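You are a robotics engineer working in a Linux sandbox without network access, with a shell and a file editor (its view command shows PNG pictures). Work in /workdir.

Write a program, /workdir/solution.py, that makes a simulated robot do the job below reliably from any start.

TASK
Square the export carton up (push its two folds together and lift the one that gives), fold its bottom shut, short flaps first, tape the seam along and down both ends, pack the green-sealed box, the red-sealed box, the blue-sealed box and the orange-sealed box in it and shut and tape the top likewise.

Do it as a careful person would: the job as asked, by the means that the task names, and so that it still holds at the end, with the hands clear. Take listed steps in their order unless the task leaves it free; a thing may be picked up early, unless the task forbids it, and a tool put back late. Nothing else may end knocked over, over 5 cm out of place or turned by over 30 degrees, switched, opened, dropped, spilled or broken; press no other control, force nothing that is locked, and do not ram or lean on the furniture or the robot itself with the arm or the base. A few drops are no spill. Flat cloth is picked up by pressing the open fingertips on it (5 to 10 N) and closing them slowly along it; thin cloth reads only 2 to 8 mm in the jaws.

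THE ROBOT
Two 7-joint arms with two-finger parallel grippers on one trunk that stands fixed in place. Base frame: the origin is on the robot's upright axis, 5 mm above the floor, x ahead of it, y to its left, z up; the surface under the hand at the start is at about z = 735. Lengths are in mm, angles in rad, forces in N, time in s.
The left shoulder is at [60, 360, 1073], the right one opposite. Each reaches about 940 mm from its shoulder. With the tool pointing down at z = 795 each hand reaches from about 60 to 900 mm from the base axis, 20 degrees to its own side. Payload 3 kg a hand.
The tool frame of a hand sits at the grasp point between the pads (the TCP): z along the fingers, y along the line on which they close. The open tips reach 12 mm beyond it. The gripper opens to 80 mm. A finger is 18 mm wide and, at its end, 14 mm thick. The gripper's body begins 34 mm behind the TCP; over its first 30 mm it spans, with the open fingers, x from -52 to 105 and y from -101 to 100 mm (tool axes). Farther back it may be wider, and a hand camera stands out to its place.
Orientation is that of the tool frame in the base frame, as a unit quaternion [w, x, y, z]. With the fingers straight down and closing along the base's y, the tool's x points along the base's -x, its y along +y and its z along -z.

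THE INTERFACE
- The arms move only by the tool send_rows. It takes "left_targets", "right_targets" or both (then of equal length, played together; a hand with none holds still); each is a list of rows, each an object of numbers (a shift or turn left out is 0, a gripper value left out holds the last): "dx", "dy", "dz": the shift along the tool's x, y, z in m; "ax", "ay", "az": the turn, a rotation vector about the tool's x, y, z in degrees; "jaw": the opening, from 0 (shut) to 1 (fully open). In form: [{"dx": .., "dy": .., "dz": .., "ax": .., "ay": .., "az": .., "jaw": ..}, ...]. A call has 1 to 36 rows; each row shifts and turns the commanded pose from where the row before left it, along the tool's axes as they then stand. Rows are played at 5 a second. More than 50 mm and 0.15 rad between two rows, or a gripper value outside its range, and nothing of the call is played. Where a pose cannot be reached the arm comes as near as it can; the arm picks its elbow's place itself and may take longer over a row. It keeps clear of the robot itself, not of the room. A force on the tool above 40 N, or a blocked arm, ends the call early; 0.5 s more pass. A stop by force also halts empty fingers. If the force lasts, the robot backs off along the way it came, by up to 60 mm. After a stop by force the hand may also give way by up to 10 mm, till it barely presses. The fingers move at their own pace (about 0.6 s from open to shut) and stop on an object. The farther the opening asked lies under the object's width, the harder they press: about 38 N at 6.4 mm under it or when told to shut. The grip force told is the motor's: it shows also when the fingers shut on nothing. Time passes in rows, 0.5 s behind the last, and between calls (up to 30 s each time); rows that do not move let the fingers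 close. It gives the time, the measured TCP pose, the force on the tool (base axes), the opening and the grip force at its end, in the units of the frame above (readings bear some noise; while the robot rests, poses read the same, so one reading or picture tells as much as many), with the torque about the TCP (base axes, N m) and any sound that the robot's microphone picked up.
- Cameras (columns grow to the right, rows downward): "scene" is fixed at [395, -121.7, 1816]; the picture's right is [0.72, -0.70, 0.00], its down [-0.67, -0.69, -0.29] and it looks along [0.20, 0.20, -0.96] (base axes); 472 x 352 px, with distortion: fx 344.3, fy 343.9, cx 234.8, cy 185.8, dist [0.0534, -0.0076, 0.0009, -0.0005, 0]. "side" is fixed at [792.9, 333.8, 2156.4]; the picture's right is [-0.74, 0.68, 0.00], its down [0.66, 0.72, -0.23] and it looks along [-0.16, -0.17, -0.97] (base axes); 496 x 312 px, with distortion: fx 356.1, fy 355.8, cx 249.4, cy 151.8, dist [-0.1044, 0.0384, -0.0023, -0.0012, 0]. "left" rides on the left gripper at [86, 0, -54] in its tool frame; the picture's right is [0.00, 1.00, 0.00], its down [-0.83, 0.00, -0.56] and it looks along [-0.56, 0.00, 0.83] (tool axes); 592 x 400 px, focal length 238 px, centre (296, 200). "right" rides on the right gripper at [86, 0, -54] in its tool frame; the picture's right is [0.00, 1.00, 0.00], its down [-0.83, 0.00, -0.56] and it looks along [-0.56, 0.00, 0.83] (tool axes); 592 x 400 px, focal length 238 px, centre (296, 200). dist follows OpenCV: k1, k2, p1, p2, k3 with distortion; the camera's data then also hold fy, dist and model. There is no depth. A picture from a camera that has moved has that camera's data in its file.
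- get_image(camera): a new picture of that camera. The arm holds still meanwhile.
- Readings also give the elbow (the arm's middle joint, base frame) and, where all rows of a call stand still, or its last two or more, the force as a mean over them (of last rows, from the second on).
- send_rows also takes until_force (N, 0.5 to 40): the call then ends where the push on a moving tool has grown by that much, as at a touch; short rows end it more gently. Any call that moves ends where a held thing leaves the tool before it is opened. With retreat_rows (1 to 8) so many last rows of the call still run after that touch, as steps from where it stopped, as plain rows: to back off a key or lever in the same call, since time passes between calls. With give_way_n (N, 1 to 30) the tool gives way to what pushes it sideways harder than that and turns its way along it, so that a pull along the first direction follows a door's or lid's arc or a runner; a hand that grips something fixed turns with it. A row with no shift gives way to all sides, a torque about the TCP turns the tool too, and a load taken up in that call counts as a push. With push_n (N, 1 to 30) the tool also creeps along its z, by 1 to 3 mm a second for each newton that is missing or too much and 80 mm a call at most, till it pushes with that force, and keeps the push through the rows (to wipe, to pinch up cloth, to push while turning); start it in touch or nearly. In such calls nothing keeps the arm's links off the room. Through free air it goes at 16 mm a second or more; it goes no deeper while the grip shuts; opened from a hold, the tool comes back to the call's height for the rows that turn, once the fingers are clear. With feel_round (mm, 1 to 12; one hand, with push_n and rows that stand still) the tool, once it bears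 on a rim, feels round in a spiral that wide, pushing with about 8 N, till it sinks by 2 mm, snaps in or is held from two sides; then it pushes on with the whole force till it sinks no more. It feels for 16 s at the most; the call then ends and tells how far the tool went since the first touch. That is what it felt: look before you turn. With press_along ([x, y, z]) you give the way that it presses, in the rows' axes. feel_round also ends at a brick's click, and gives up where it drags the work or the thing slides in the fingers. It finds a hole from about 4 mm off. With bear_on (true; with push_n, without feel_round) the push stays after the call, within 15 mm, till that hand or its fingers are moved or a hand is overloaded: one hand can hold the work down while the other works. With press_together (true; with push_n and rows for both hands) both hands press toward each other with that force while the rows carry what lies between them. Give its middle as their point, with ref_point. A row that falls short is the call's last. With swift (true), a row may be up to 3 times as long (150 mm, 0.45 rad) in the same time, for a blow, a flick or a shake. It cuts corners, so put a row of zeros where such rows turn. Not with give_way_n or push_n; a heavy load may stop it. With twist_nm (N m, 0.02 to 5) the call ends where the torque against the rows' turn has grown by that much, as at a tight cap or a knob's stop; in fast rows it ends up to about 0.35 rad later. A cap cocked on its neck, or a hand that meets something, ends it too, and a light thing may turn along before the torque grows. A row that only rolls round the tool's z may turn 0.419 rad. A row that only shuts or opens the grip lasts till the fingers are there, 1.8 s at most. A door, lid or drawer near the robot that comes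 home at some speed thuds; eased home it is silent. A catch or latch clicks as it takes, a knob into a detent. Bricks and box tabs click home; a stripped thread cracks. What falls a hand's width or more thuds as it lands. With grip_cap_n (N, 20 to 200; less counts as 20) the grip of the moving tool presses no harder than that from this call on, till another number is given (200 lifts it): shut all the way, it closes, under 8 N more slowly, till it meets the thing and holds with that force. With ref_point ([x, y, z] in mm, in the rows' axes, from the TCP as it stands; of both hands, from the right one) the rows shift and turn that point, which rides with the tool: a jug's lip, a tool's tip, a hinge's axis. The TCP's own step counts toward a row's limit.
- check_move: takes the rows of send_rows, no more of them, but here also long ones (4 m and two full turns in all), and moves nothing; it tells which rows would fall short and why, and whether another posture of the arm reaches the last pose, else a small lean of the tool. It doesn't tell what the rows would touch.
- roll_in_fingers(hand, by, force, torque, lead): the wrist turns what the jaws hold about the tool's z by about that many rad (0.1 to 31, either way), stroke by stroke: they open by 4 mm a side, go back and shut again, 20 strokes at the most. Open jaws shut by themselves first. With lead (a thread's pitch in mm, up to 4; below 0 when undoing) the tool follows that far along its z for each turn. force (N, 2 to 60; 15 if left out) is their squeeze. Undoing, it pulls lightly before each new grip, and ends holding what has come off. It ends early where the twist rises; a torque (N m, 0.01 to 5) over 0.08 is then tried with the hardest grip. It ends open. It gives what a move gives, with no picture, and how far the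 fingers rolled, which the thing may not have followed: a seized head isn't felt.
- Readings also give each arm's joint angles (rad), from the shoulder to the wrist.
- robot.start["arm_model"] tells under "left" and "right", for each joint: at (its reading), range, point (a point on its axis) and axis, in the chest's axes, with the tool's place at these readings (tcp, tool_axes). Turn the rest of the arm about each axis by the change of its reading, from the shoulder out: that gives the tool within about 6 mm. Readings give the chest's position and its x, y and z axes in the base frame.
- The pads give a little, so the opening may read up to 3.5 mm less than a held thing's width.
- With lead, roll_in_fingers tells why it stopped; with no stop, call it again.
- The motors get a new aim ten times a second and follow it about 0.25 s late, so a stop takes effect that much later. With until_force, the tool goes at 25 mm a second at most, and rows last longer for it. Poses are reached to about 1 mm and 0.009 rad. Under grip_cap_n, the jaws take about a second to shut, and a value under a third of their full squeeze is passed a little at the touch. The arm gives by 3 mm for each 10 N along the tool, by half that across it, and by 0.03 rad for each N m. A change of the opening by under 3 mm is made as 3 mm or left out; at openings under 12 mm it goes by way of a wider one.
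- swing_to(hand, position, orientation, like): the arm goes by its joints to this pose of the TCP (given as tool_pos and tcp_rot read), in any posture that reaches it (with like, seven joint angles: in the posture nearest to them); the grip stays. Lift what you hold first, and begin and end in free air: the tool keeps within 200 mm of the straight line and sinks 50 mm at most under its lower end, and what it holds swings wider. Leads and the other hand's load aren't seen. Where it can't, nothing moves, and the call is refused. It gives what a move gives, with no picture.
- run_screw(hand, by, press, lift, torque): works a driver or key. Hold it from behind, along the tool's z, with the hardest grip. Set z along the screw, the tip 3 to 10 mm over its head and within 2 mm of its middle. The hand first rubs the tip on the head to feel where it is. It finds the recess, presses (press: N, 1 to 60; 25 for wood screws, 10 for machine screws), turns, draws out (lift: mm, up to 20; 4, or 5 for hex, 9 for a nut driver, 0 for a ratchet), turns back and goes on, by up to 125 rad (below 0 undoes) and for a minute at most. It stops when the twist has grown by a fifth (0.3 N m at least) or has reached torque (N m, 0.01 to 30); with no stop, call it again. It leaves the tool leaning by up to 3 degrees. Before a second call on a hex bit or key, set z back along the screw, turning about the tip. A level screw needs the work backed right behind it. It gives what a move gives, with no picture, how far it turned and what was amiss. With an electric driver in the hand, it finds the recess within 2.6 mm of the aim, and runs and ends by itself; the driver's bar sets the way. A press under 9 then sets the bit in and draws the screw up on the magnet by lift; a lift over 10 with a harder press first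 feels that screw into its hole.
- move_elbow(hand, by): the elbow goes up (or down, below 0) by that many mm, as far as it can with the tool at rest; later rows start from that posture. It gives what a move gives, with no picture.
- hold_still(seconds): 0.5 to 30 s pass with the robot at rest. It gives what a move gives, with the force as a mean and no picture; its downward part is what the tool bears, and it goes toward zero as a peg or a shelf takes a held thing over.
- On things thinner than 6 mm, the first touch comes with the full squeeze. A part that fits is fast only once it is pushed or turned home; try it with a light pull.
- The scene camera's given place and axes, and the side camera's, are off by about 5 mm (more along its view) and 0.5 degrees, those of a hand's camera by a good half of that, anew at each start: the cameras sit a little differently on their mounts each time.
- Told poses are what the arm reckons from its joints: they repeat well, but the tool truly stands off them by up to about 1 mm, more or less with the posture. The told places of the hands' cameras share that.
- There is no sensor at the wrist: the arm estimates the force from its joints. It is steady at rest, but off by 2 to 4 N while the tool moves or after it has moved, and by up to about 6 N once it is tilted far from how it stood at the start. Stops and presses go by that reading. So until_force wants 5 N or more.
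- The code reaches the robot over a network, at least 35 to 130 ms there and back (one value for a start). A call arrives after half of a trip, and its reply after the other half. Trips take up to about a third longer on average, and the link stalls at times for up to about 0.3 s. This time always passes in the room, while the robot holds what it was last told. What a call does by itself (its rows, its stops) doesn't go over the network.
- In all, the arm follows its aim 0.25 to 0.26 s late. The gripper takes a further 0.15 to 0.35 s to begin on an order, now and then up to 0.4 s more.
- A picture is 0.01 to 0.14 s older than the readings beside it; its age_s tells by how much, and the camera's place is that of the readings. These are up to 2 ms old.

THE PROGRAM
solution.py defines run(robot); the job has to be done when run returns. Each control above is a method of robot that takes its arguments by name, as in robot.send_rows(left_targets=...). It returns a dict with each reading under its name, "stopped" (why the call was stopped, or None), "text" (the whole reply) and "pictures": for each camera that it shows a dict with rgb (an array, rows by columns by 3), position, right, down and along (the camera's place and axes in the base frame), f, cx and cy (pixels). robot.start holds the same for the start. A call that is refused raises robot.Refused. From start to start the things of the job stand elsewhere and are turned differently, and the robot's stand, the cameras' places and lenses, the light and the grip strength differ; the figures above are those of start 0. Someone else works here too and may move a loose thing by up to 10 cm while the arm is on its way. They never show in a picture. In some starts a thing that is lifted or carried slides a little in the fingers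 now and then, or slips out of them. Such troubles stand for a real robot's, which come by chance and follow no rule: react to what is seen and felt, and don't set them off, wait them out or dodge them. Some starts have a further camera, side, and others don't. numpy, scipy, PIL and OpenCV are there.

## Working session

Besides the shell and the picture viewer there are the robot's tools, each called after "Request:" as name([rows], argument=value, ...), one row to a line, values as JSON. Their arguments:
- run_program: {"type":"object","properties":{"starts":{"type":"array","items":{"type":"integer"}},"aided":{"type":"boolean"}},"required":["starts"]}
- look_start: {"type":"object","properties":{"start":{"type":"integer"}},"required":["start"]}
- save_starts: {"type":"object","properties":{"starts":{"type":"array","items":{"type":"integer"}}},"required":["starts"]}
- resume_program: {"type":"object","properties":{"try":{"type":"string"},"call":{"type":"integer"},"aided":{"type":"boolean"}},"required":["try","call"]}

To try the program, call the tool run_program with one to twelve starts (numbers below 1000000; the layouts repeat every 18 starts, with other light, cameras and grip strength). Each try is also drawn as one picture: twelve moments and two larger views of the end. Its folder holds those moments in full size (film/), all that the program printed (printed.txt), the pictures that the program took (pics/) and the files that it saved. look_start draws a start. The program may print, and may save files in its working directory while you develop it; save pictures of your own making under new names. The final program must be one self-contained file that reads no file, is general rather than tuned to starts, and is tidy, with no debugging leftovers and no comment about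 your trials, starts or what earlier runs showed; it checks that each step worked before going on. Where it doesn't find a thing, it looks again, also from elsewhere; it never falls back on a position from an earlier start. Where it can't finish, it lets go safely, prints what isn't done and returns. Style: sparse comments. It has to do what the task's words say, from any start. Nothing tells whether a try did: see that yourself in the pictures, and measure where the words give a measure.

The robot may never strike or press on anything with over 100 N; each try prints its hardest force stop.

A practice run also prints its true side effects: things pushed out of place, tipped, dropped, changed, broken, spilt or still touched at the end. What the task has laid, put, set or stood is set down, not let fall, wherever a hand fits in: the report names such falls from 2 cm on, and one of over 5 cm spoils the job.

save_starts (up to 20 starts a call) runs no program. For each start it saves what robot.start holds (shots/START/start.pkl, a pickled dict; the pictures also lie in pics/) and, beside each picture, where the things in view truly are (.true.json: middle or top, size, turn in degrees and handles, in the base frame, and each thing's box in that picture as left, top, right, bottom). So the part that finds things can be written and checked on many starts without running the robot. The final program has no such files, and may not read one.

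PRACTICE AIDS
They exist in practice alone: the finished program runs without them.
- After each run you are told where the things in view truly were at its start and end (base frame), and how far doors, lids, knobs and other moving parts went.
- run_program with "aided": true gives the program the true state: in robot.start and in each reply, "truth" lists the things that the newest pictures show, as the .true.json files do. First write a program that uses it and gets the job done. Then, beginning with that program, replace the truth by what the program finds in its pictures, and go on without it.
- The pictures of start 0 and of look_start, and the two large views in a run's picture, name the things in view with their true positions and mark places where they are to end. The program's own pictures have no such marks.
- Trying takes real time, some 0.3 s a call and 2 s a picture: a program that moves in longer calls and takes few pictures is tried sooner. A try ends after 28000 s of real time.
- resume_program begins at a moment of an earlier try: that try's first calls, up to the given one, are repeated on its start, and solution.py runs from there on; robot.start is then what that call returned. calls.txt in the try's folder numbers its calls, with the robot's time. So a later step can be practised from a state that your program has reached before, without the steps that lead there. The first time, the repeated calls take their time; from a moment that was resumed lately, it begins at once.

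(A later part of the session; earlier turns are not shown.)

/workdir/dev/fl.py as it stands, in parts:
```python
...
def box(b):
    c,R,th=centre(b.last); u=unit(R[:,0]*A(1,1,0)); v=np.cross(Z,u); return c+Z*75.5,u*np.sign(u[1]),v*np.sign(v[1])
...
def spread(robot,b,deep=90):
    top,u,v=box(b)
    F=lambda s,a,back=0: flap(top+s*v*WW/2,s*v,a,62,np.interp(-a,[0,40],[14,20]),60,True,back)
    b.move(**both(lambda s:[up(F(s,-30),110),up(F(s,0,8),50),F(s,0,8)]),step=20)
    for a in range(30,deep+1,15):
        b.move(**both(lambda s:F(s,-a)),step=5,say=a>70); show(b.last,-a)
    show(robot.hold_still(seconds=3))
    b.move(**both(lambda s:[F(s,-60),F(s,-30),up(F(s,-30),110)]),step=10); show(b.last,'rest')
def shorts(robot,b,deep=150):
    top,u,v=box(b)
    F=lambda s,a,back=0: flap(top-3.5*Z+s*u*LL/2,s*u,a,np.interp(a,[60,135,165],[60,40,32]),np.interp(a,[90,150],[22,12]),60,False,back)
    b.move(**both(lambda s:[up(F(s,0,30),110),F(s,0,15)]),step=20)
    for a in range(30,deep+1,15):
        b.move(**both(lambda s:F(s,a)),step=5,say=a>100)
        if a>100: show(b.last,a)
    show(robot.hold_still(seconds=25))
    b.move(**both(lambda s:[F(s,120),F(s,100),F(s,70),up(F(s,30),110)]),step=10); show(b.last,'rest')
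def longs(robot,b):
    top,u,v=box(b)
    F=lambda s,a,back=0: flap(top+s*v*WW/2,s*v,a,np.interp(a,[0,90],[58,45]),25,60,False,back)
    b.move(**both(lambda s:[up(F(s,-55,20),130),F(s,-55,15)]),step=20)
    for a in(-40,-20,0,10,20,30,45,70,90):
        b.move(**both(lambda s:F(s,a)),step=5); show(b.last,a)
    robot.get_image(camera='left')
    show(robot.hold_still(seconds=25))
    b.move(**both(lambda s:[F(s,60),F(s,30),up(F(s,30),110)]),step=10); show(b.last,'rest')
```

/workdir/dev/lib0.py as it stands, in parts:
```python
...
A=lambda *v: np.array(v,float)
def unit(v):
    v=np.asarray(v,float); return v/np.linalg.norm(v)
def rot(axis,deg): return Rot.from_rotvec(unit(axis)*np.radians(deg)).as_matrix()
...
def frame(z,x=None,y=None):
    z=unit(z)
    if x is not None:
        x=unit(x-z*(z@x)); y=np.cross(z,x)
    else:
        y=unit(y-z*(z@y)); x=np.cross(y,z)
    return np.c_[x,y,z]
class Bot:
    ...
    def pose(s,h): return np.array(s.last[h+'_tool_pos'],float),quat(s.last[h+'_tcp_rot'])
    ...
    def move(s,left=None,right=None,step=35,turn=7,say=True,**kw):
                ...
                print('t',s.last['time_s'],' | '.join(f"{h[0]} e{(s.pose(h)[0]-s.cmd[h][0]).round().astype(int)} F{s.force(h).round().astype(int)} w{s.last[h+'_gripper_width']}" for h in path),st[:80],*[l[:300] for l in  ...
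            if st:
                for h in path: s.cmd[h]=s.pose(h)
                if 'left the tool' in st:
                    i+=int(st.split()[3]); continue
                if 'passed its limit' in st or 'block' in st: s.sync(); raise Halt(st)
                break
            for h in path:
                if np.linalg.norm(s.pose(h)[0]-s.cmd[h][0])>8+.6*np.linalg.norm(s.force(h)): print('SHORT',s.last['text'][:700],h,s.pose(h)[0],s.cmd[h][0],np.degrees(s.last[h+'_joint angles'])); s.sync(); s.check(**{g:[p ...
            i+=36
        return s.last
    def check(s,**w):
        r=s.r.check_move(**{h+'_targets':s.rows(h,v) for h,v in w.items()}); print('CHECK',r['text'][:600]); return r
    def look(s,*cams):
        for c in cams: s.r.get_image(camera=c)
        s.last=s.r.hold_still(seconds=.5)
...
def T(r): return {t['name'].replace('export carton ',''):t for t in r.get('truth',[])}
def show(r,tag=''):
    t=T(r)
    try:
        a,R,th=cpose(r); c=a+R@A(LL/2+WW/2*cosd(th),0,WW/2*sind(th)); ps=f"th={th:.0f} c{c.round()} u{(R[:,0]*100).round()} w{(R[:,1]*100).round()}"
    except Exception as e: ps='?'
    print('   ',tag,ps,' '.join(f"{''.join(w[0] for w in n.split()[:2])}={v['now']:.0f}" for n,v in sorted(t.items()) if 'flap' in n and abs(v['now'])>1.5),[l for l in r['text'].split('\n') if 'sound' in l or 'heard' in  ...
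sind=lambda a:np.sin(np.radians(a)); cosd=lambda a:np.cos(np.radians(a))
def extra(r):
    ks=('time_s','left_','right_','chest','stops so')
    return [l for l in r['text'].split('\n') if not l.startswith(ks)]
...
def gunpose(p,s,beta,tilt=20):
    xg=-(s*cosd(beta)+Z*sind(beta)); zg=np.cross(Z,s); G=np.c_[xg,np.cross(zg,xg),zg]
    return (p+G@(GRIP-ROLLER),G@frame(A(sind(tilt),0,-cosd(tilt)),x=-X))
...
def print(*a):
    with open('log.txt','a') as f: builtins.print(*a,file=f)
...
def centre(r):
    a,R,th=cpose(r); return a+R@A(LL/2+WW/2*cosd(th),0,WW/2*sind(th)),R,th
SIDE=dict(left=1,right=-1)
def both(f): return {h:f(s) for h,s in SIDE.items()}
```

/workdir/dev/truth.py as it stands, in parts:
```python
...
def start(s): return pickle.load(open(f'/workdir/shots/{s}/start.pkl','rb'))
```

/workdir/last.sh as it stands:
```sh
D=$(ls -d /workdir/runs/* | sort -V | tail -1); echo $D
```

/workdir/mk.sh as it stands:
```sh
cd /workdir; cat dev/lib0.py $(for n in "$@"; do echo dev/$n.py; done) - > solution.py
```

Request:
resume_program(try="026_start5", call=58, aided=true)

```text
start 5: the program ran to its end; ended at 151 s after 8 calls; force stops 0; side effects: none; picture: runs/029_start5/film.png
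truly, at the start (base frame, mm): green-sealed box middle [642.0, -141.0, 806.0], turned 147.0 degrees; export carton inside top [571.0, 281.0, 817.0], turned -101.0 degrees; red-sealed box middle [608.0, -188.0, 806.0], turned 147.0 degrees; blue-sealed box middle [578.0, -238.0, 806.0], turned 147.0 degrees; orange-sealed box middle [545.0, -285.0, 806.0], turned 147.0 degrees; export carton left wall middle [645.0, 298.0, 747.0], turned to 2.0 degrees (shut 90.0, open 0.0); export carton left bottom flap middle [537.0, 318.0, 747.0], turned to 0.0 degrees (shut 90.0, open 0.0); ribbed foam stand middle [594.0, -214.0, 756.0], turned 147.0 degrees; export carton front bottom flap middle [528.0, 289.0, 741.0], turned to 0.0 degrees (shut 90.0, open 0.0); export carton back wall middle [612.0, 121.0, 750.0], turned to 178.0 degrees (shut 90.0, open 0.0); export carton left top flap middle [753.0, 278.0, 747.0], turned to 0.0 degrees (shut 90.0, open 0.0); export carton back bottom flap middle [500.0, 142.0, 750.0], turned to 0.0 degrees (shut 90.0, open 0.0); export carton front top flap middle [752.0, 248.0, 741.0], turned to 0.0 degrees (shut 90.0, open 0.0); export carton right wall middle [607.0, 92.0, 743.0], turned to 2.0 degrees (shut 90.0, open 0.0); export carton right bottom flap middle [499.0, 112.0, 743.0], turned to -0.0 degrees (shut 90.0, open 0.0); export carton back top flap middle [724.0, 101.0, 750.0], turned to 0.0 degrees (shut 90.0, open 0.0)
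truly, at the end (base frame, mm): export carton middle [483.0, 94.0, 890.0], turned -30.0 degrees; green-sealed box middle [642.0, -141.0, 806.0], turned 147.0 degrees; export carton inside top [522.0, 160.0, 960.0], turned -30.0 degrees; red-sealed box middle [608.0, -188.0, 806.0], turned 147.0 degrees; blue-sealed box middle [578.0, -238.0, 806.0], turned 147.0 degrees; orange-sealed box middle [545.0, -285.0, 806.0], turned 147.0 degrees; export carton left bottom flap middle [432.0, 213.0, 1000.0], turned to 0.4 degrees (shut 90.0, open 0.0); export carton right bottom flap middle [616.0, 105.0, 1000.0], turned to 0.2 degrees (shut 90.0, open 0.0); export carton front bottom flap middle [468.0, 68.0, 990.0], turned to -50.3 degrees (shut 90.0, open 0.0); export carton back bottom flap middle [579.0, 250.0, 990.0], turned to -51.0 degrees (shut 90.0, open 0.0); export carton left wall middle [432.0, 213.0, 890.0], turned to 88.5 degrees (shut 90.0, open 0.0); export carton right wall middle [616.0, 105.0, 890.0], turned to 88.5 degrees (shut 90.0, open 0.0); export carton back wall middle [564.0, 224.0, 890.0], turned to 91.5 degrees (shut 90.0, open 0.0); export carton left top flap middle [433.0, 213.0, 781.0], turned to 1.4 degrees (shut 90.0, open 0.0); export carton right top flap middle [616.0, 105.0, 781.0], turned to 0.0 degrees (shut 90.0, open 0.0); export carton front top flap middle [483.0, 94.0, 777.0], turned to 0.2 degrees (shut 90.0, open 0.0)
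truly, parts that move: export carton left wall turns from 90 (shut) to 0 (open) degrees: 2 at the start, 2 to 88.5 on the way, 88.5 at the end; export carton left bottom flap turns from 90 (shut) to 0 (open) degrees: 0 at the start, 0 to 0.4 on the way, 0.4 at the end; export carton front bottom flap turns from 90 (shut) to 0 (open) degrees: 0 at the start, -50.3 to 0 on the way, -50.3 at the end; export carton back wall turns from 90 (shut) to 0 (open) degrees: 178 at the start, 91.5 to 178 on the way, 91.5 at the end; export carton left top flap turns from 90 (shut) to 0 (open) degrees: 0 at the start, 0 to 1.4 on the way, 1.4 at the end; export carton back bottom flap turns from 90 (shut) to 0 (open) degrees: 0 at the start, -51 to 0 on the way, -51 at the end; export carton front top flap turns from 90 (shut) to 0 (open) degrees: 0 at the start, 0 to 0.2 on the way, 0.2 at the end; export carton right wall turns from 90 (shut) to 0 (open) degrees: 2 at the start, 2 to 88.5 on the way, 88.5 at the end
```

```bash
cd /workdir; cat $(bash last.sh)/log.txt; tail -3 $(bash last.sh)/calls.txt
```

```text
t 146.8 l e[ 0  0 -1] F[0 1 1] w60.3 | r e[ 0  1 -1] F[-1  1  2] w59.6  left joints allow a turn about the tool's z of: [3.142, -2.793] right joints allow a turn about the tool's z of: [4.887, -2.269]
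t 149.2 l e[ -1  20 111] F[0 1 0] w60.3 | r e[ -3 -21 112] F[-1  2  2] w59.6  right hand out of reach, approached as far as the arm can: row 9 (row 9: the arm is stretched; short by 3.0 mm and 0.0 rad) left joints allow a turn about the tool's z of: [4.363, -3.142] right joints allow a turn about the tool's z of: [4.189, -1.571]
SHORT time_s: 149.2
left_tool_pos: [405.8, 248.1, 1141.5]
left_tcp_rot: [0.166, 0.257, 0.951, -0.046]
left_force: [0.4, 0.7, -0.4]
left_torque: [-0.01, 0.14, -0.07]
left_gripper_width: 60.3
left_grip_force: 0.0
left_joint angles: [0.065, -0.845, 0.185, 2.707, 0.302, 0.958, -0.452]
left_elbow: [-123.2, 357.1, 1343.1]
right_tool_pos: [637.6, 68.9, 1142.4]
right_tcp_rot: [-0.043, 0.951, -0.258, -0.162]
right_force: [-0.6, 1.6, 2.1]
right_torque: [-0.17, -0.17, 0.09]
right_gripper_width: 59.6
right_grip_force: 0.0
right_joint angles: [0.798, 1.047, -1.105, 0.45, 1.236, 2.047, -2.119]
right_elbow: [317.1, -202.2, 1199.3]
right hand out of reach, approached as far as the arm can: row 9 (row 9: the arm i left [ 405.8  248.1 1141.5] [ 406.3  228.1 1030.1] [  3.7 -48.4  10.6 155.1  17.3  54.9 -25.9]
CHECK every row is in reach
t 150.4 l e[ -6  15 111] F[2 0 1] w60.3 | r e[ -3 -21 111] F[0 1 2] w59.6  right hand out of reach, approached as far as the arm can: row 1 (row 1: the arm is stretched; short by 10.0 mm and 0.017 rad) left joints allow a turn about the tool's z of: [4.363, -3.142] right joints allow a turn about the tool's z of: [4.189, -1.571]
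SHORT time_s: 150.4
left_tool_pos: [400.3, 242.3, 1140.9]
left_tcp_rot: [0.174, 0.262, 0.948, -0.045]
left_force: [1.6, 0.5, 0.6]
left_torque: [0.04, 0.33, -0.08]
left_gripper_width: 60.3
left_grip_force: 0.1
left_joint angles: [0.079, -0.871, 0.194, 2.728, 0.311, 0.948, -0.447]
left_elbow: [-129.9, 358.9, 1337.9]
right_tool_pos: [638.4, 69.2, 1141.3]
right_tcp_rot: [-0.046, 0.951, -0.259, -0.165]
right_force: [-0.5, 1.0, 1.6]
right_torque: [-0.09, -0.22, 0.0]
right_gripper_width: 59.6
right_grip_force: 0.0
right_joint angles: [0.785, 1.051, -1.091, 0.438, 1.237, 2.049, -2.11]
right_elbow: [319.0, -203.9, 1197.0]
right hand out of reach, approached as far as the arm can: row 1 (row 1: the arm is s left [ 400.3  242.3 1140.9] [ 406.4  227.8 1030.1] [  4.5 -49.9  11.1 156.3  17.8  54.3 -25.6]
CHECK every row is in reach
    HALT th=88 c[524. 159. 890.] u[ 86. -51.  -0.] w[  -0.   -0. -100.] bb=-51 fb=-50 
64 150.6 s get_image
65 150.7 s get_image
66 150.8 s get_image
```

```bash
cd /workdir; python3 - <<'E'
s=open('dev/lib0.py').read()
s=s.replace("ks=('time_s','left_','right_','chest','stops so')","ks=('time_s','left_','right_','chest','stops so','left joints allow','right joints allow')")
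s=s.replace("print('SHORT',s.last['text'][:700],h,","print('SHORT',h,")
s=s.replace("s.check(**{g:[path[g][min(i+36,N)-1]] for g in path}); ","")
open('dev/lib0.py','w').write(s)
E
sed -i 's/up(F(s,0,30),110),F(s,0,15)\]/up(F(s,0,15),45),F(s,0,15)]/; s/up(F(s,30),110)/up(F(s,30),50)/g; s/up(F(s,-55,20),130)/up(F(s,-55,15),70)/; s/up(F(s,-30),110)/up(F(s,-30),60)/g' dev/fl.py
bash mk.sh fl <<'E'
def main(robot,b):
    c1,R,th=centre(b.last); p,R=b.cmd['left']
    b.move(left=[(c1+A(-30,-90,0)*k+Z*12*(k<1)+rot(Z,60*k)@(p-c1),rot(Z,60*k)@R) for k in np.linspace(0,1,13)],turn=4,step=8); show(b.last,'yawed')
    b.move(left=[(None,None,30)]*3); b.move(left=(b.cmd['left'][0]+Z*60,None)); show(b.last,'free')
    b.move(left=(A(500,350,1150),None))
    b.look('side')
    spread(robot,b)
    top,u,v=box(b)
    b.move(**both(lambda s:[(top+Z*140+s*Y*200,None),(None,frame(-Z,x=s*u))]))
    shorts(robot,b)
    b.move(**both(lambda s:[(top+Z*140+s*Y*200,None),(None,frame(-Z,x=s*v))]))
    longs(robot,b)
E
```

```text
(no output)
```

Request:
resume_program(try="021_start5", call=44, aided=true)

```text
start 5: the program ran to its end; ended at 202 s after 33 calls; force stops 0; side effects: none; picture: runs/030_start5/film.png
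truly, at the start (base frame, mm): green-sealed box middle [642.0, -141.0, 806.0], turned 147.0 degrees; export carton inside top [571.0, 281.0, 817.0], turned -101.0 degrees; red-sealed box middle [608.0, -188.0, 806.0], turned 147.0 degrees; blue-sealed box middle [578.0, -238.0, 806.0], turned 147.0 degrees; orange-sealed box middle [545.0, -285.0, 806.0], turned 147.0 degrees; export carton left wall middle [645.0, 298.0, 747.0], turned to 2.0 degrees (shut 90.0, open 0.0); export carton left bottom flap middle [537.0, 318.0, 747.0], turned to 0.0 degrees (shut 90.0, open 0.0); ribbed foam stand middle [594.0, -214.0, 756.0], turned 147.0 degrees; export carton front bottom flap middle [528.0, 289.0, 741.0], turned to 0.0 degrees (shut 90.0, open 0.0); export carton back wall middle [612.0, 121.0, 750.0], turned to 178.0 degrees (shut 90.0, open 0.0); export carton left top flap middle [753.0, 278.0, 747.0], turned to 0.0 degrees (shut 90.0, open 0.0); export carton back bottom flap middle [500.0, 142.0, 750.0], turned to 0.0 degrees (shut 90.0, open 0.0); export carton front top flap middle [752.0, 248.0, 741.0], turned to 0.0 degrees (shut 90.0, open 0.0); export carton right wall middle [607.0, 92.0, 743.0], turned to 2.0 degrees (shut 90.0, open 0.0); export carton right bottom flap middle [499.0, 112.0, 743.0], turned to -0.0 degrees (shut 90.0, open 0.0); export carton back top flap middle [724.0, 101.0, 750.0], turned to 0.0 degrees (shut 90.0, open 0.0)
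truly, at the end (base frame, mm): export carton middle [455.0, 39.0, 890.0], turned -26.0 degrees; green-sealed box middle [642.0, -141.0, 806.0], turned 147.0 degrees; export carton inside top [489.0, 107.0, 960.0], turned -26.0 degrees; red-sealed box middle [608.0, -188.0, 806.0], turned 147.0 degrees; blue-sealed box middle [578.0, -238.0, 806.0], turned 147.0 degrees; orange-sealed box middle [545.0, -285.0, 806.0], turned 147.0 degrees; export carton back bottom flap middle [542.0, 200.0, 990.0], turned to -51.1 degrees (shut 90.0, open 0.0); export carton front bottom flap middle [442.0, 12.0, 991.0], turned to -50.3 degrees (shut 90.0, open 0.0); export carton right bottom flap middle [554.0, 77.0, 966.0], turned to 84.1 degrees (shut 90.0, open 0.0); export carton left bottom flap middle [430.0, 135.0, 966.0], turned to 84.7 degrees (shut 90.0, open 0.0); export carton back wall middle [529.0, 174.0, 890.0], turned to 92.4 degrees (shut 90.0, open 0.0); export carton right wall middle [588.0, 59.0, 890.0], turned to 87.6 degrees (shut 90.0, open 0.0); export carton left wall middle [396.0, 154.0, 890.0], turned to 87.6 degrees (shut 90.0, open 0.0); export carton front top flap middle [455.0, 39.0, 777.0], turned to 0.5 degrees (shut 90.0, open 0.0); export carton back top flap middle [529.0, 173.0, 777.0], turned to 1.3 degrees (shut 90.0, open 0.0); export carton right top flap middle [588.0, 59.0, 781.0], turned to 0.0 degrees (shut 90.0, open 0.0)
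truly, parts that move: export carton left wall turns from 90 (shut) to 0 (open) degrees: 2 at the start, 2 to 88.5 on the way, 87.6 at the end; export carton left bottom flap turns from 90 (shut) to 0 (open) degrees: 0 at the start, 0 to 139.7 on the way, 84.7 at the end; export carton front bottom flap turns from 90 (shut) to 0 (open) degrees: 0 at the start, -90.1 to 0.4 on the way, -50.3 at the end; export carton back wall turns from 90 (shut) to 0 (open) degrees: 178 at the start, 91.5 to 178 on the way, 92.4 at the end; export carton left top flap turns from 90 (shut) to 0 (open) degrees: 0 at the start, 0 to 1.4 on the way, 1.4 at the end; export carton back bottom flap turns from 90 (shut) to 0 (open) degrees: 0 at the start, -91.2 to 0 on the way, -51.1 at the end; export carton front top flap turns from 90 (shut) to 0 (open) degrees: 0 at the start, 0 to 0.7 on the way, 0.5 at the end; export carton right wall turns from 90 (shut) to 0 (open) degrees: 2 at the start, 2 to 88.5 on the way, 87.6 at the end
```

```bash
cd /workdir; cat $(bash last.sh)/log.txt; tail -3 $(bash last.sh)/calls.txt
```

```text
t 112.9 l e[-1  0  0] F[0 0 1] w3.3 
    yawed th=88 c[493. 109. 890.] u[ 88. -47.   0.] w[   0.   -0. -100.]  
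t 114.5 l e[-1  0 -1] F[ 0  0 -1] w30.3 
t 115.5 l e[ 0 -1 -1] F[ 0  0 -1] w30.3 
    free th=88 c[493. 109. 890.] u[ 88. -47.   0.] w[   0.   -0. -100.]  
t 118.7 l e[ 2 -2  0] F[0 0 0] w30.3 
t 128.7 l e[-1 -1 -1] F[2 0 0] w60.3 | r e[0 0 0] F[0 1 1] w59.6 
    -30 th=88 c[492. 109. 890.] u[ 88. -48.  -0.] w[  -0.    0. -100.] bb=-28 fb=-26 
    -45 th=88 c[493. 109. 890.] u[ 88. -48.   0.] w[   0.   -0. -100.] bb=-44 fb=-42 
    -60 th=88 c[492. 109. 890.] u[ 88. -48.  -0.] w[  -0.    0. -100.] bb=-60 fb=-58 
t 135.3 l e[ 0 -2  1] F[ 1 -1  5] w60.3 | r e[0 1 1] F[2 3 4] w59.6 
    -75 th=88 c[493. 108. 890.] u[ 88. -48.   0.] w[   0.   -0. -100.] bb=-75 fb=-74 
t 136.7 l e[ 0 -1  1] F[0 0 5] w60.3 | r e[0 1 2] F[1 2 6] w59.6 
    -90 th=88 c[493. 109. 890.] u[ 88. -48.   0.] w[   0.   -0. -100.] bb=-91 fb=-90 
     th=88 c[493. 109. 890.] u[ 88. -48.   0.] w[   0.   -0. -100.] bb=-91 fb=-90 
t 143.7 l e[-1 -1 -1] F[0 1 0] w60.3 | r e[1 0 0] F[0 1 0] w59.6 
    rest th=88 c[492. 108. 890.] u[ 88. -48.  -0.] w[  -0.    0. -100.] bb=-51 fb=-50 
t 148.0 l e[ 0 -1  0] F[ 1 -1  0] w60.3 | r e[1 0 0] F[ 1 -2  1] w59.6 
t 151.2 l e[-1 -1  0] F[0 0 1] w60.3 | r e[1 0 0] F[-1 -2  1] w59.6 
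t 160.6 l e[ 0 -1  1] F[ 2 -1  2] w60.3 | r e[-1  2  2] F[-3  0  4] w59.6 
    105 th=88 c[492. 106. 890.] u[ 90. -44.  -0.] w[   0.    0. -100.] bb=-51 fb=-50 lb=102 rb=99 
t 161.8 l e[ 0 -1  1] F[4 0 3] w60.3 | r e[-1  1  0] F[-4  2  4] w59.6 
    120 th=88 c[492. 106. 890.] u[ 90. -44.  -0.] w[   0.    0. -100.] bb=-51 fb=-50 lb=115 rb=114 
t 163.0 l e[ 1 -1  3] F[ 3 -1  6] w60.3 | r e[0 0 1] F[-4  2  5] w59.6 
    135 th=88 c[492. 106. 890.] u[ 90. -44.  -0.] w[   0.    0. -100.] bb=-54 fb=-50 lb=127 rb=127 
t 164.0 l e[ 1 -3  3] F[ 3 -2  5] w60.3 | r e[-1  2  2] F[-4  2  6] w59.6 
    150 th=88 c[492. 107. 890.] u[ 90. -44.  -0.] w[   0.    0. -100.] bb=-57 fb=-51 lb=139 rb=138 
     th=88 c[492. 107. 890.] u[ 90. -44.  -0.] w[   0.    0. -100.] bb=-57 fb=-51 lb=140 rb=139 
t 193.6 l e[-1  0  0] F[1 0 0] w60.3 | r e[1 1 0] F[0 1 1] w59.6 
    rest th=88 c[492. 107. 890.] u[ 90. -44.  -0.] w[   0.    0. -100.] bb=-51 fb=-50 lb=85 rb=84 
t 200.1 l e[ 0 -1  1] F[ 1 -1  0] w60.3 | r e[0 1 0] F[1 0 2] w59.6  right hand out of reach, approached as far as the arm can: row 27 (row 27: joint 2, 7 at its end (1 is at the shoulder); short by 1.0 mm and 0.07 rad)
t 200.9 l e[ 1 -1  0] F[ 0 -1  1] w60.3 | r e[0 1 1] F[ 2 -1  2] w59.6  right hand out of reach, approached as far as the arm can: row 1 (row 1: joint 2, 7 at its end (1 is at the shoulder); short by 1.0 mm and 0.122 rad)
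t 201.8 l e[-54  58 110] F[1 1 0] w60.3 | r e[ 74 -53 111] F[-1  0  1] w59.6  right hand out of reach, approached as far as the arm can: row 1 (row 1: joint 2, 7 at its end (1 is at the shoulder); short by 10.0 mm and 0.035 rad)
SHORT left [ 508.7  306.2 1101.3] [562.4 247.7 991.2] [ 44.6 -29.5 -37.1 141.2 -13.2  52.6 -62.6]
    HALT th=88 c[492. 106. 890.] u[ 90. -44.   0.] w[   0.   -0. -100.] bb=-51 fb=-50 lb=85 rb=84 
75 201.9 s get_image
76 202.0 s get_image
77 202.2 s get_image
```

```bash
cd /workdir; cat >> dev/lib0.py <<'E'
class Kin:
    def __init__(s,start,h):
        m=start['arm_model'][h]; c=np.array(start['chest position']); s.at=A(*m['at']); s.rng=np.array(m['range'])
        s.pt=np.array(m['point'])+c; s.ax=np.array([unit(j) for j in m['axis']]); s.tcp=np.array(m['tcp'])+c; s.R=np.array(m['tool_axes']).T
    def fk(s,q):
        R=np.eye(3);t=np.zeros(3);P=[];W=[]
        for p,a,r in zip(s.pt,s.ax,Rot.from_rotvec(s.ax*(q-s.at)[:,None]).as_matrix()):
            P.append(R@p+t);W.append(R@a); t=t+R@(p-r@p); R=R@r
        return R@s.tcp+t,R@s.R,np.array(P),np.array(W)
    def ik(s,p,R,q,n=40):
        mid=s.rng.mean(1); half=(s.rng[:,1]-s.rng[:,0])/2
        for i in range(n):
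            t,r,P,W=s.fk(q); e=np.r_[(p-t)/300,Rot.from_matrix(R@r.T).as_rotvec()]
            J=np.r_[np.cross(W,t-P).T/300,W.T]; Ji=J.T@np.linalg.inv(J@J.T+1e-3*np.eye(6))
            d=Ji@e-(np.eye(7)-Ji@J)@(((q-mid)/half)**7*.3+q*A(0,0,.1,0,.03,0,0))*(i<n-6)
            q=np.clip(q+d*min(1,.4/max(abs(d).max(),1e-9)),s.rng[:,0],s.rng[:,1])
        return q,np.linalg.norm(e)*300
    def best(s,p,R):
        c=[s.ik(p,R,A(0,0,0,2,0,1,k)) for k in(-2.8,-.8,1.2)]
        return min(c,key=lambda v:v[1]+abs(v[0][2])+.3*abs(v[0][4])+.3*abs(v[0][6]+.785))
def swing(b,h,P,like=None):
    q,e=Kin(b.r.start,h).best(P[0],P[1]) if like is None else (np.radians(like),0)
    x=Rot.from_matrix(P[1]).as_quat()
    b.last=b.r.swing_to(hand=h,position=[float(v) for v in P[0]],orientation=[float(v) for v in np.roll(x,1)],like=[float(v) for v in q])
    print('swing',b.last['time_s'],h,round(e),np.degrees(q).round(),np.degrees(b.last[h+'_joint angles']).round(),(b.pose(h)[0]-P[0]).round(1),extra(b.last))
    b.cmd[h]=(P[0],P[1])
E
grep 193.6 runs/030_start5/calls.txt
bash mk.sh fl <<'E'
def main(robot,b):
    top,u,v=box(b)
    b.move(**both(lambda s:[(top+Z*140+s*Y*200,None)]))
    for h,s in SIDE.items(): swing(b,h,(top+Z*140+s*v*200,frame(-Z,x=s*v)))
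    b.look('left','right')
    longs(robot,b)
E
```

```text
71 193.6 s send_rows
```

Request:
resume_program(try="030_start5", call=71, aided=true)

```text
start 5: the program ran to its end; ended at 214 s after 15 calls; force stops 1, the hardest at 52 N; side effects: ship is still touched; ship back is still touched; ship back bottom is still touched; ship front bottom is still touched; picture: runs/031_start5/film.png
truly, at the start (base frame, mm): green-sealed box middle [642.0, -141.0, 806.0], turned 147.0 degrees; export carton inside top [571.0, 281.0, 817.0], turned -101.0 degrees; red-sealed box middle [608.0, -188.0, 806.0], turned 147.0 degrees; blue-sealed box middle [578.0, -238.0, 806.0], turned 147.0 degrees; orange-sealed box middle [545.0, -285.0, 806.0], turned 147.0 degrees; export carton left wall middle [645.0, 298.0, 747.0], turned to 2.0 degrees (shut 90.0, open 0.0); export carton left bottom flap middle [537.0, 318.0, 747.0], turned to 0.0 degrees (shut 90.0, open 0.0); ribbed foam stand middle [594.0, -214.0, 756.0], turned 147.0 degrees; export carton front bottom flap middle [528.0, 289.0, 741.0], turned to 0.0 degrees (shut 90.0, open 0.0); export carton back wall middle [612.0, 121.0, 750.0], turned to 178.0 degrees (shut 90.0, open 0.0); export carton left top flap middle [753.0, 278.0, 747.0], turned to 0.0 degrees (shut 90.0, open 0.0); export carton back bottom flap middle [500.0, 142.0, 750.0], turned to 0.0 degrees (shut 90.0, open 0.0); export carton front top flap middle [752.0, 248.0, 741.0], turned to 0.0 degrees (shut 90.0, open 0.0); export carton right wall middle [607.0, 92.0, 743.0], turned to 2.0 degrees (shut 90.0, open 0.0); export carton right bottom flap middle [499.0, 112.0, 743.0], turned to -0.0 degrees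 (shut 90.0, open 0.0); export carton back top flap middle [724.0, 101.0, 750.0], turned to 0.0 degrees (shut 90.0, open 0.0)
truly, at the end (base frame, mm): export carton middle [457.0, 46.0, 940.0], turned -26.0 degrees; green-sealed box middle [642.0, -141.0, 806.0], turned 147.0 degrees; export carton inside top [488.0, 113.0, 1013.0], turned -26.0 degrees; red-sealed box middle [608.0, -188.0, 806.0], turned 147.0 degrees; blue-sealed box middle [578.0, -238.0, 806.0], turned 147.0 degrees; orange-sealed box middle [545.0, -285.0, 806.0], turned 147.0 degrees; export carton back bottom flap middle [532.0, 187.0, 1060.0], turned to -16.4 degrees (shut 90.0, open 0.0); export carton front bottom flap middle [451.0, 36.0, 1053.0], turned to -10.8 degrees (shut 90.0, open 0.0); export carton back wall middle [530.0, 181.0, 947.0], turned to 92.9 degrees (shut 90.0, open 0.0); export carton right bottom flap middle [554.0, 82.0, 1020.0], turned to 83.8 degrees (shut 90.0, open 0.0); export carton left bottom flap middle [429.0, 139.0, 1018.0], turned to 84.6 degrees (shut 90.0, open 0.0); export carton right wall middle [590.0, 67.0, 944.0], turned to 87.1 degrees (shut 90.0, open 0.0); export carton left wall middle [397.0, 161.0, 943.0], turned to 87.1 degrees (shut 90.0, open 0.0); export carton back top flap middle [533.0, 185.0, 833.0], turned to 1.2 degrees (shut 90.0, open 0.0); export carton front top flap middle [460.0, 51.0, 826.0], turned to 0.5 degrees (shut 90.0, open 0.0); export carton right top flap middle [592.0, 71.0, 834.0], turned to 0.0 degrees (shut 90.0, open 0.0)
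truly, parts that move: export carton left wall turns from 90 (shut) to 0 (open) degrees: 2 at the start, 2 to 88.5 on the way, 87.1 at the end; export carton left bottom flap turns from 90 (shut) to 0 (open) degrees: 0 at the start, 0 to 139.7 on the way, 84.6 at the end; export carton front bottom flap turns from 90 (shut) to 0 (open) degrees: 0 at the start, -90.1 to 0.4 on the way, -10.8 at the end; export carton back wall turns from 90 (shut) to 0 (open) degrees: 178 at the start, 91.5 to 178 on the way, 92.9 at the end; export carton left top flap turns from 90 (shut) to 0 (open) degrees: 0 at the start, 0 to 1.4 on the way, 1.4 at the end; export carton back bottom flap turns from 90 (shut) to 0 (open) degrees: 0 at the start, -91.2 to 0 on the way, -16.4 at the end; export carton front top flap turns from 90 (shut) to 0 (open) degrees: 0 at the start, 0 to 0.7 on the way, 0.5 at the end; export carton right wall turns from 90 (shut) to 0 (open) degrees: 2 at the start, 2 to 88.5 on the way, 87.1 at the end
```

```bash
cd /workdir; cat $(bash last.sh)/log.txt; tail -3 $(bash last.sh)/calls.txt; tail -5 $(bash last.sh)/printed.txt
```

```text
t 195.4 l e[-1  0  0] F[2 0 0] w60.3 | r e[ 0 -1 -1] F[-1  1  0] w59.6 
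swing 198.4 left 0 [   7.   -5.    1.  119.    0.   66. -108.] [  10.   -5.   -1.  119.   -0.   66. -108.] [-0.2 -0.6  0.3] []
swing 202.6 right 0 [ 37. -19.   3. 134.   1.  65. -25.] [ 37. -19.   3. 133.   1.  65. -24.] [-0.4 -0.6  0.1] []
t 206.1 l e[ 0 -1  1] F[2 2 0] w60.3 | r e[0 0 0] F[0 1 0] w59.6 
t 208.1 l e[ 0 -1  0] F[3 3 0] w60.3 | r e[0 0 0] F[ 0  0 -1] w59.6 
    -40 th=87 c[492. 106. 891.] u[ 90. -44.  -0.] w[  -0.    0. -100.] bb=-40 fb=-39 lb=85 rb=84 
t 209.7 l e[0 0 0] F[2 4 0] w60.3 | r e[0 0 0] F[-1 -1 -1] w59.6 
    -20 th=87 c[492. 104. 897.] u[ 90. -44.  -0.] w[  -1.   -2. -100.] bb=-21 fb=-24 lb=85 rb=84 
t 211.3 l e[0 1 0] F[4 8 2] w60.3 | r e[ 0  0 -1] F[-5 -4 -1] w59.6 
    0 th=87 c[492. 115. 942.] u[ 90. -44.   0.] w[   4.    8. -100.] bb=-20 fb=-5 lb=85 rb=84 
t 212.5 l e[ 5 10  3] F[12 24  1] w60.3 | r e[-2 -7 -2] F[-13 -24  -2] w59.6 
    10 th=87 c[491. 111. 946.] u[ 90. -44.   0.] w[   1.    2. -100.] bb=-15 fb=-12 lb=85 rb=84 
t 213.6 l e[11 20  4] F[3 4 0] w60.3 | r e[ -5 -14  -4] F[-3 -2 -1] w59.6 stopped in row 2 (left hand): the force on the tool passed its limit at 52 N (th
    HALT th=87 c[494. 114. 943.] u[ 90. -44.   1.] w[   3.    4. -100.] bb=-16 fb=-11 lb=85 rb=84 
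84 213.7 s get_image
85 213.8 s get_image
86 213.9 s get_image
```

```bash
cd /workdir; python3 - <<'E'
s=open('dev/fl.py').read()
s=s.replace("np.interp(a,[0,90],[58,45]),25,60,False,back)","np.interp(a,[-50,0,30,90],[62,52,55,45]),np.interp(a,[-15,0,40,90],[0,5,18,25]),60,False,back)")
open('dev/fl.py','w').write(s)
E
sed -n 72,78p runs/031_start5/calls.txt
bash mk.sh fl <<'E'
def main(robot,b):
    longs(robot,b)
E
```

```text
72 195.4 s send_rows
73 198.4 s swing_to
74 202.6 s swing_to
75 202.7 s get_image
76 202.8 s get_image
77 203.9 s hold_still
78 206.1 s send_rows
```

Request:
resume_program(try="031_start5", call=77, aided=true)

```text
start 5: the program ran to its end; ended at 247 s after 13 calls; force stops 0; side effects: none; picture: runs/032_start5/film.png
truly, at the start (base frame, mm): green-sealed box middle [642.0, -141.0, 806.0], turned 147.0 degrees; export carton inside top [571.0, 281.0, 817.0], turned -101.0 degrees; red-sealed box middle [608.0, -188.0, 806.0], turned 147.0 degrees; blue-sealed box middle [578.0, -238.0, 806.0], turned 147.0 degrees; orange-sealed box middle [545.0, -285.0, 806.0], turned 147.0 degrees; export carton left wall middle [645.0, 298.0, 747.0], turned to 2.0 degrees (shut 90.0, open 0.0); export carton left bottom flap middle [537.0, 318.0, 747.0], turned to 0.0 degrees (shut 90.0, open 0.0); ribbed foam stand middle [594.0, -214.0, 756.0], turned 147.0 degrees; export carton front bottom flap middle [528.0, 289.0, 741.0], turned to 0.0 degrees (shut 90.0, open 0.0); export carton back wall middle [612.0, 121.0, 750.0], turned to 178.0 degrees (shut 90.0, open 0.0); export carton left top flap middle [753.0, 278.0, 747.0], turned to 0.0 degrees (shut 90.0, open 0.0); export carton back bottom flap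 middle [500.0, 142.0, 750.0], turned to 0.0 degrees (shut 90.0, open 0.0); export carton front top flap middle [752.0, 248.0, 741.0], turned to 0.0 degrees (shut 90.0, open 0.0); export carton right wall middle [607.0, 92.0, 743.0], turned to 2.0 degrees (shut 90.0, open 0.0); export carton right bottom flap middle [499.0, 112.0, 743.0], turned to -0.0 degrees (shut 90.0, open 0.0); export carton back top flap middle [724.0, 101.0, 750.0], turned to 0.0 degrees (shut 90.0, open 0.0)
truly, at the end (base frame, mm): export carton middle [457.0, 39.0, 890.0], turned -26.0 degrees; green-sealed box middle [642.0, -141.0, 806.0], turned 147.0 degrees; export carton inside top [491.0, 108.0, 960.0], turned -26.0 degrees; red-sealed box middle [608.0, -188.0, 806.0], turned 147.0 degrees; blue-sealed box middle [578.0, -238.0, 806.0], turned 147.0 degrees; orange-sealed box middle [545.0, -285.0, 806.0], turned 147.0 degrees; export carton back bottom flap middle [513.0, 152.0, 993.0], turned to 46.3 degrees (shut 90.0, open 0.0); export carton front bottom flap middle [470.0, 64.0, 992.0], turned to 48.2 degrees (shut 90.0, open 0.0); export carton right bottom flap middle [553.0, 77.0, 964.0], turned to 86.8 degrees (shut 90.0, open 0.0); export carton left bottom flap middle [430.0, 138.0, 964.0], turned to 86.9 degrees (shut 90.0, open 0.0); export carton back wall middle [526.0, 176.0, 890.0], turned to 90.2 degrees (shut 90.0, open 0.0); export carton right wall middle [587.0, 60.0, 890.0], turned to 89.8 degrees (shut 90.0, open 0.0); export carton front top flap middle [458.0, 40.0, 777.0], turned to 1.6 degrees (shut 90.0, open 0.0); export carton back top flap middle [525.0, 176.0, 777.0], turned to 1.5 degrees (shut 90.0, open 0.0); export carton right top flap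 middle [587.0, 60.0, 781.0], turned to 0.0 degrees (shut 90.0, open 0.0); ribbed foam stand middle [594.0, -214.0, 756.0], turned 147.0 degrees
truly, parts that move: export carton left wall turns from 90 (shut) to 0 (open) degrees: 2 at the start, 2 to 89.9 on the way, 89.7 at the end; export carton left bottom flap turns from 90 (shut) to 0 (open) degrees: 0 at the start, 0 to 89.4 on the way, 86.9 at the end; export carton front bottom flap turns from 90 (shut) to 0 (open) degrees: 0 at the start, -50.3 to 85.3 on the way, 48.2 at the end; export carton back wall turns from 90 (shut) to 0 (open) degrees: 178 at the start, 90.1 to 178 on the way, 90.2 at the end; export carton left top flap turns from 90 (shut) to 0 (open) degrees: 0 at the start, 0 to 1.4 on the way, 1.4 at the end; export carton back bottom flap turns from 90 (shut) to 0 (open) degrees: 0 at the start, -51.1 to 83.8 on the way, 46.3 at the end; export carton front top flap turns from 90 (shut) to 0 (open) degrees: 0 at the start, -1.1 to 1.6 on the way, 1.6 at the end; export carton right wall turns from 90 (shut) to 0 (open) degrees: 2 at the start, 2 to 89.9 on the way, 89.8 at the end
```

```bash
cd /workdir; cat $(bash last.sh)/log.txt; tail -5 $(bash last.sh)/calls.txt; tail -5 $(bash last.sh)/printed.txt
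```

```text
t 206.0 l e[0 0 0] F[0 1 1] w60.3 | r e[0 1 0] F[0 1 1] w59.6 
t 208.0 l e[0 0 1] F[1 3 1] w60.3 | r e[ 0 -1  0] F[-1 -3  3] w59.6 
    -40 th=87 c[492. 106. 890.] u[ 90. -44.  -0.] w[  -0.    0. -100.] bb=-39 fb=-39 lb=85 rb=84 
t 209.6 l e[0 1 3] F[2 4 4] w60.7 | r e[ 0 -1  2] F[-2 -3  6] w59.6 
    -20 th=88 c[493. 108. 890.] u[ 90. -44.  -0.] w[  -0.    0. -100.] bb=-19 bt=2 fb=-21 lb=85 rb=84 
t 211.2 l e[-1  0  0] F[1 4 2] w60.3 | r e[-1  0 -1] F[-2  0  1] w59.6 
    0 th=88 c[493. 109. 890.] u[ 90. -44.  -0.] w[  -0.    0. -100.] bb=3 bt=2 fb=-3 lb=85 rb=84 
t 212.2 l e[-1  1  1] F[1 3 1] w60.3 | r e[-1  0  0] F[ 0 -2  0] w59.6 
    10 th=88 c[492. 109. 890.] u[ 89. -45.  -0.] w[  -0.    0. -100.] bb=12 fb=8 lb=85 rb=84 
t 213.2 l e[-1  0  1] F[2 3 1] w60.3 | r e[0 0 0] F[-1 -1  2] w59.6 
    20 th=89 c[491. 109. 890.] u[ 89. -45.  -0.] w[  -0.    0. -100.] bb=22 fb=19 lb=85 rb=85 
t 214.2 l e[0 1 1] F[1 4 2] w60.3 | r e[0 0 0] F[-2 -2  1] w59.6 
    30 th=90 c[492. 108. 890.] u[ 89. -45.   0.] w[   0.   -0. -100.] bb=31 fb=29 lb=85 rb=85 
t 215.4 l e[0 0 2] F[2 2 5] w60.3 | r e[0 0 2] F[-1 -1  3] w59.6 
    45 th=90 c[492. 108. 890.] u[ 89. -45.   0.] w[   0.   -0. -100.] bb=44 fb=43 lb=86 rb=86 
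t 217.3 l e[2 3 2] F[ 6 12  1] w60.7 | r e[ 0 -3  0] F[ -6 -10   2] w59.6 
    70 th=90 c[492. 108. 890.] u[ 90. -44.   0.] w[   0.   -0. -100.] bb=66 bt=2 fb=67 lb=88 rb=88 
t 218.7 l e[0 0 4] F[4 2 7] w60.3 | r e[0 0 2] F[-2 -1  4] w59.6 
    90 th=90 c[492. 108. 890.] u[ 90. -44.   0.] w[   0.   -0. -100.] bb=84 fb=85 lb=89 rb=89 
     th=90 c[492. 108. 890.] u[ 90. -44.   0.] w[   0.   -0. -100.] bb=84 fb=85 lb=89 rb=89 
t 247.2 l e[0 1 1] F[ 2  1 -1] w60.3 | r e[0 0 0] F[1 1 1] w59.6 
    rest th=90 c[492. 107. 890.] u[ 90. -44.   0.] w[   0.   -0. -100.] bb=46 fb=48 ft=2 lb=87 rb=87 
86 217.3 s send_rows
87 218.7 s send_rows
88 218.8 s get_image
89 244.4 s hold_still
90 247.2 s send_rows
```

```bash
cd /workdir; cat > dev/tp.py <<'E'
def seam(b):
    c,R,th=centre(b.last); u=unit(R[:,0]*A(1,1,0)); u*=np.sign(u[0]); return c+Z*79,u,np.cross(Z,u)
def tapes(r):
    print('    TAPE',[{k:v for k,v in t.items() if k!='box'} for t in r['truth'] if 'tape' in t['name'] or 'seam' in t['name']])
E
bash mk.sh fl tp <<'E'
def main(robot,b):
    top,s,v=seam(b); z0=739.3
    b.move(**both(lambda k:[(top+Z*140+k*Y*200,None)]))
    G=rot(Z,20); g=A(657,533,z0+29); tilt=20
    R=G@frame(A(sind(tilt),0,-cosd(tilt)),x=-X); p=g+G@GRIP
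    swing(b,'left',(p+300*Z-Y*80,R))
    RR=frame(-Z,x=s)
    swing(b,'right',(top+Z*140+s*70,RR))
    b.move(left=[(p+120*Z,R,50)],right=(top+s*70+Z*70,RR,70)); b.move(left=(p,R),right=(top+s*70+Z*7,RR),step=12)
    b.move(left=(p,R,0),grip_cap_n=200)
    b.move(left=(p+100*Z,R),step=10); b.look('right','left'); show(b.last); tapes(b.last)
    Gp=lambda x,z,beta: gunpose(top+s*x+Z*z,s,beta)
    b.move(left=[(p+300*Z-Y*60,R),(A(450,350,1150),Gp(0,0,90)[1]),Gp(-160,30,90),Gp(-140,-55,92)],step=25,turn=5); print(np.degrees(b.last['left_joint angles']),b.last['left_elbow'])
    b.look('right','left','scene','side'); show(b.last); tapes(b.last)
    for x in(-124,-120,-118,-116):
        b.move(left=Gp(x,-55,92),step=3); show(b.last,x)
    for z in(-40,-20,0):
        b.move(left=Gp(-116,z,92),step=4); show(b.last,z)
    b.look('right','left'); tapes(b.last)
    for a in(30,60,90):
        b.move(left=Gp(-108-8*cosd(a),8*sind(a),90),step=2); show(b.last,a)
    for x in(-85,-60):
        b.move(left=Gp(x,8,90),step=4); show(b.last,x)
    b.look('right','left','scene','side'); tapes(b.last)
E
```

```text
(no output)
```

Request:
resume_program(try="032_start5", call=90, aided=true)

```text
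start 5: the program ran to its end; ended at 297 s after 37 calls; force stops 0; side effects: ship back bottom is still touched; ship front bottom is still touched; ship gun is still touched; picture: runs/033_start5/film.png
truly, at the start (base frame, mm): green-sealed box middle [642.0, -141.0, 806.0], turned 147.0 degrees; export carton inside top [571.0, 281.0, 817.0], turned -101.0 degrees; red-sealed box middle [608.0, -188.0, 806.0], turned 147.0 degrees; blue-sealed box middle [578.0, -238.0, 806.0], turned 147.0 degrees; orange-sealed box middle [545.0, -285.0, 806.0], turned 147.0 degrees; export carton left wall middle [645.0, 298.0, 747.0], turned to 2.0 degrees (shut 90.0, open 0.0); export carton left bottom flap middle [537.0, 318.0, 747.0], turned to 0.0 degrees (shut 90.0, open 0.0); ribbed foam stand middle [594.0, -214.0, 756.0], turned 147.0 degrees; export carton front bottom flap middle [528.0, 289.0, 741.0], turned to 0.0 degrees (shut 90.0, open 0.0); export carton back wall middle [612.0, 121.0, 750.0], turned to 178.0 degrees (shut 90.0, open 0.0); export carton left top flap middle [753.0, 278.0, 747.0], turned to 0.0 degrees (shut 90.0, open 0.0); export carton back bottom flap middle [500.0, 142.0, 750.0], turned to 0.0 degrees (shut 90.0, open 0.0); export carton front top flap middle [752.0, 248.0, 741.0], turned to 0.0 degrees (shut 90.0, open 0.0); export carton right wall middle [607.0, 92.0, 743.0], turned to 2.0 degrees (shut 90.0, open 0.0); export carton right bottom flap middle [499.0, 112.0, 743.0], turned to -0.0 degrees (shut 90.0, open 0.0); export carton back top flap middle [724.0, 101.0, 750.0], turned to 0.0 degrees (shut 90.0, open 0.0)
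truly, at the end (base frame, mm): export carton middle [459.0, 40.0, 890.0], turned -27.0 degrees; green-sealed box middle [642.0, -141.0, 806.0], turned 147.0 degrees; export carton inside top [494.0, 108.0, 960.0], turned -27.0 degrees; red-sealed box middle [608.0, -188.0, 806.0], turned 147.0 degrees; blue-sealed box middle [578.0, -238.0, 806.0], turned 147.0 degrees; orange-sealed box middle [545.0, -285.0, 806.0], turned 147.0 degrees; export carton right bottom flap middle [555.0, 76.0, 962.0], turned to 89.6 degrees (shut 90.0, open 0.0); red tape gun middle [377.0, 164.0, 1123.0], turned 144.0 degrees; export carton front bottom flap middle [476.0, 74.0, 967.0], turned to 88.5 degrees (shut 90.0, open 0.0); export carton back bottom flap middle [511.0, 143.0, 968.0], turned to 87.7 degrees (shut 90.0, open 0.0); export carton right wall middle [589.0, 59.0, 890.0], turned to 90.2 degrees (shut 90.0, open 0.0); export carton back wall middle [529.0, 176.0, 890.0], turned to 89.8 degrees (shut 90.0, open 0.0); export carton left bottom flap middle [433.0, 140.0, 963.0], turned to 89.6 degrees (shut 90.0, open 0.0); export carton left wall middle [399.0, 157.0, 891.0], turned to 90.2 degrees (shut 90.0, open 0.0); export carton right top flap middle [589.0, 59.0, 781.0], turned to 0.0 degrees (shut 90.0, open 0.0); export carton left top flap middle [400.0, 157.0, 781.0], turned to 1.4 degrees (shut 90.0, open 0.0)
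truly, parts that move: export carton left wall turns from 90 (shut) to 0 (open) degrees: 2 at the start, 2 to 90.2 on the way, 90.2 at the end; export carton left bottom flap turns from 90 (shut) to 0 (open) degrees: 0 at the start, 0 to 89.6 on the way, 89.6 at the end; export carton front bottom flap turns from 90 (shut) to 0 (open) degrees: 0 at the start, -50.3 to 88.5 on the way, 88.5 at the end; export carton back wall turns from 90 (shut) to 0 (open) degrees: 178 at the start, 89.8 to 178 on the way, 89.8 at the end; export carton left top flap turns from 90 (shut) to 0 (open) degrees: 0 at the start, 0 to 1.4 on the way, 1.4 at the end; export carton back bottom flap turns from 90 (shut) to 0 (open) degrees: 0 at the start, -51.1 to 87.7 on the way, 87.7 at the end; export carton front top flap turns from 90 (shut) to 0 (open) degrees: 0 at the start, -1.1 to 1.6 on the way, 1.4 at the end; export carton right wall turns from 90 (shut) to 0 (open) degrees: 2 at the start, 2 to 90.2 on the way, 90.2 at the end
```

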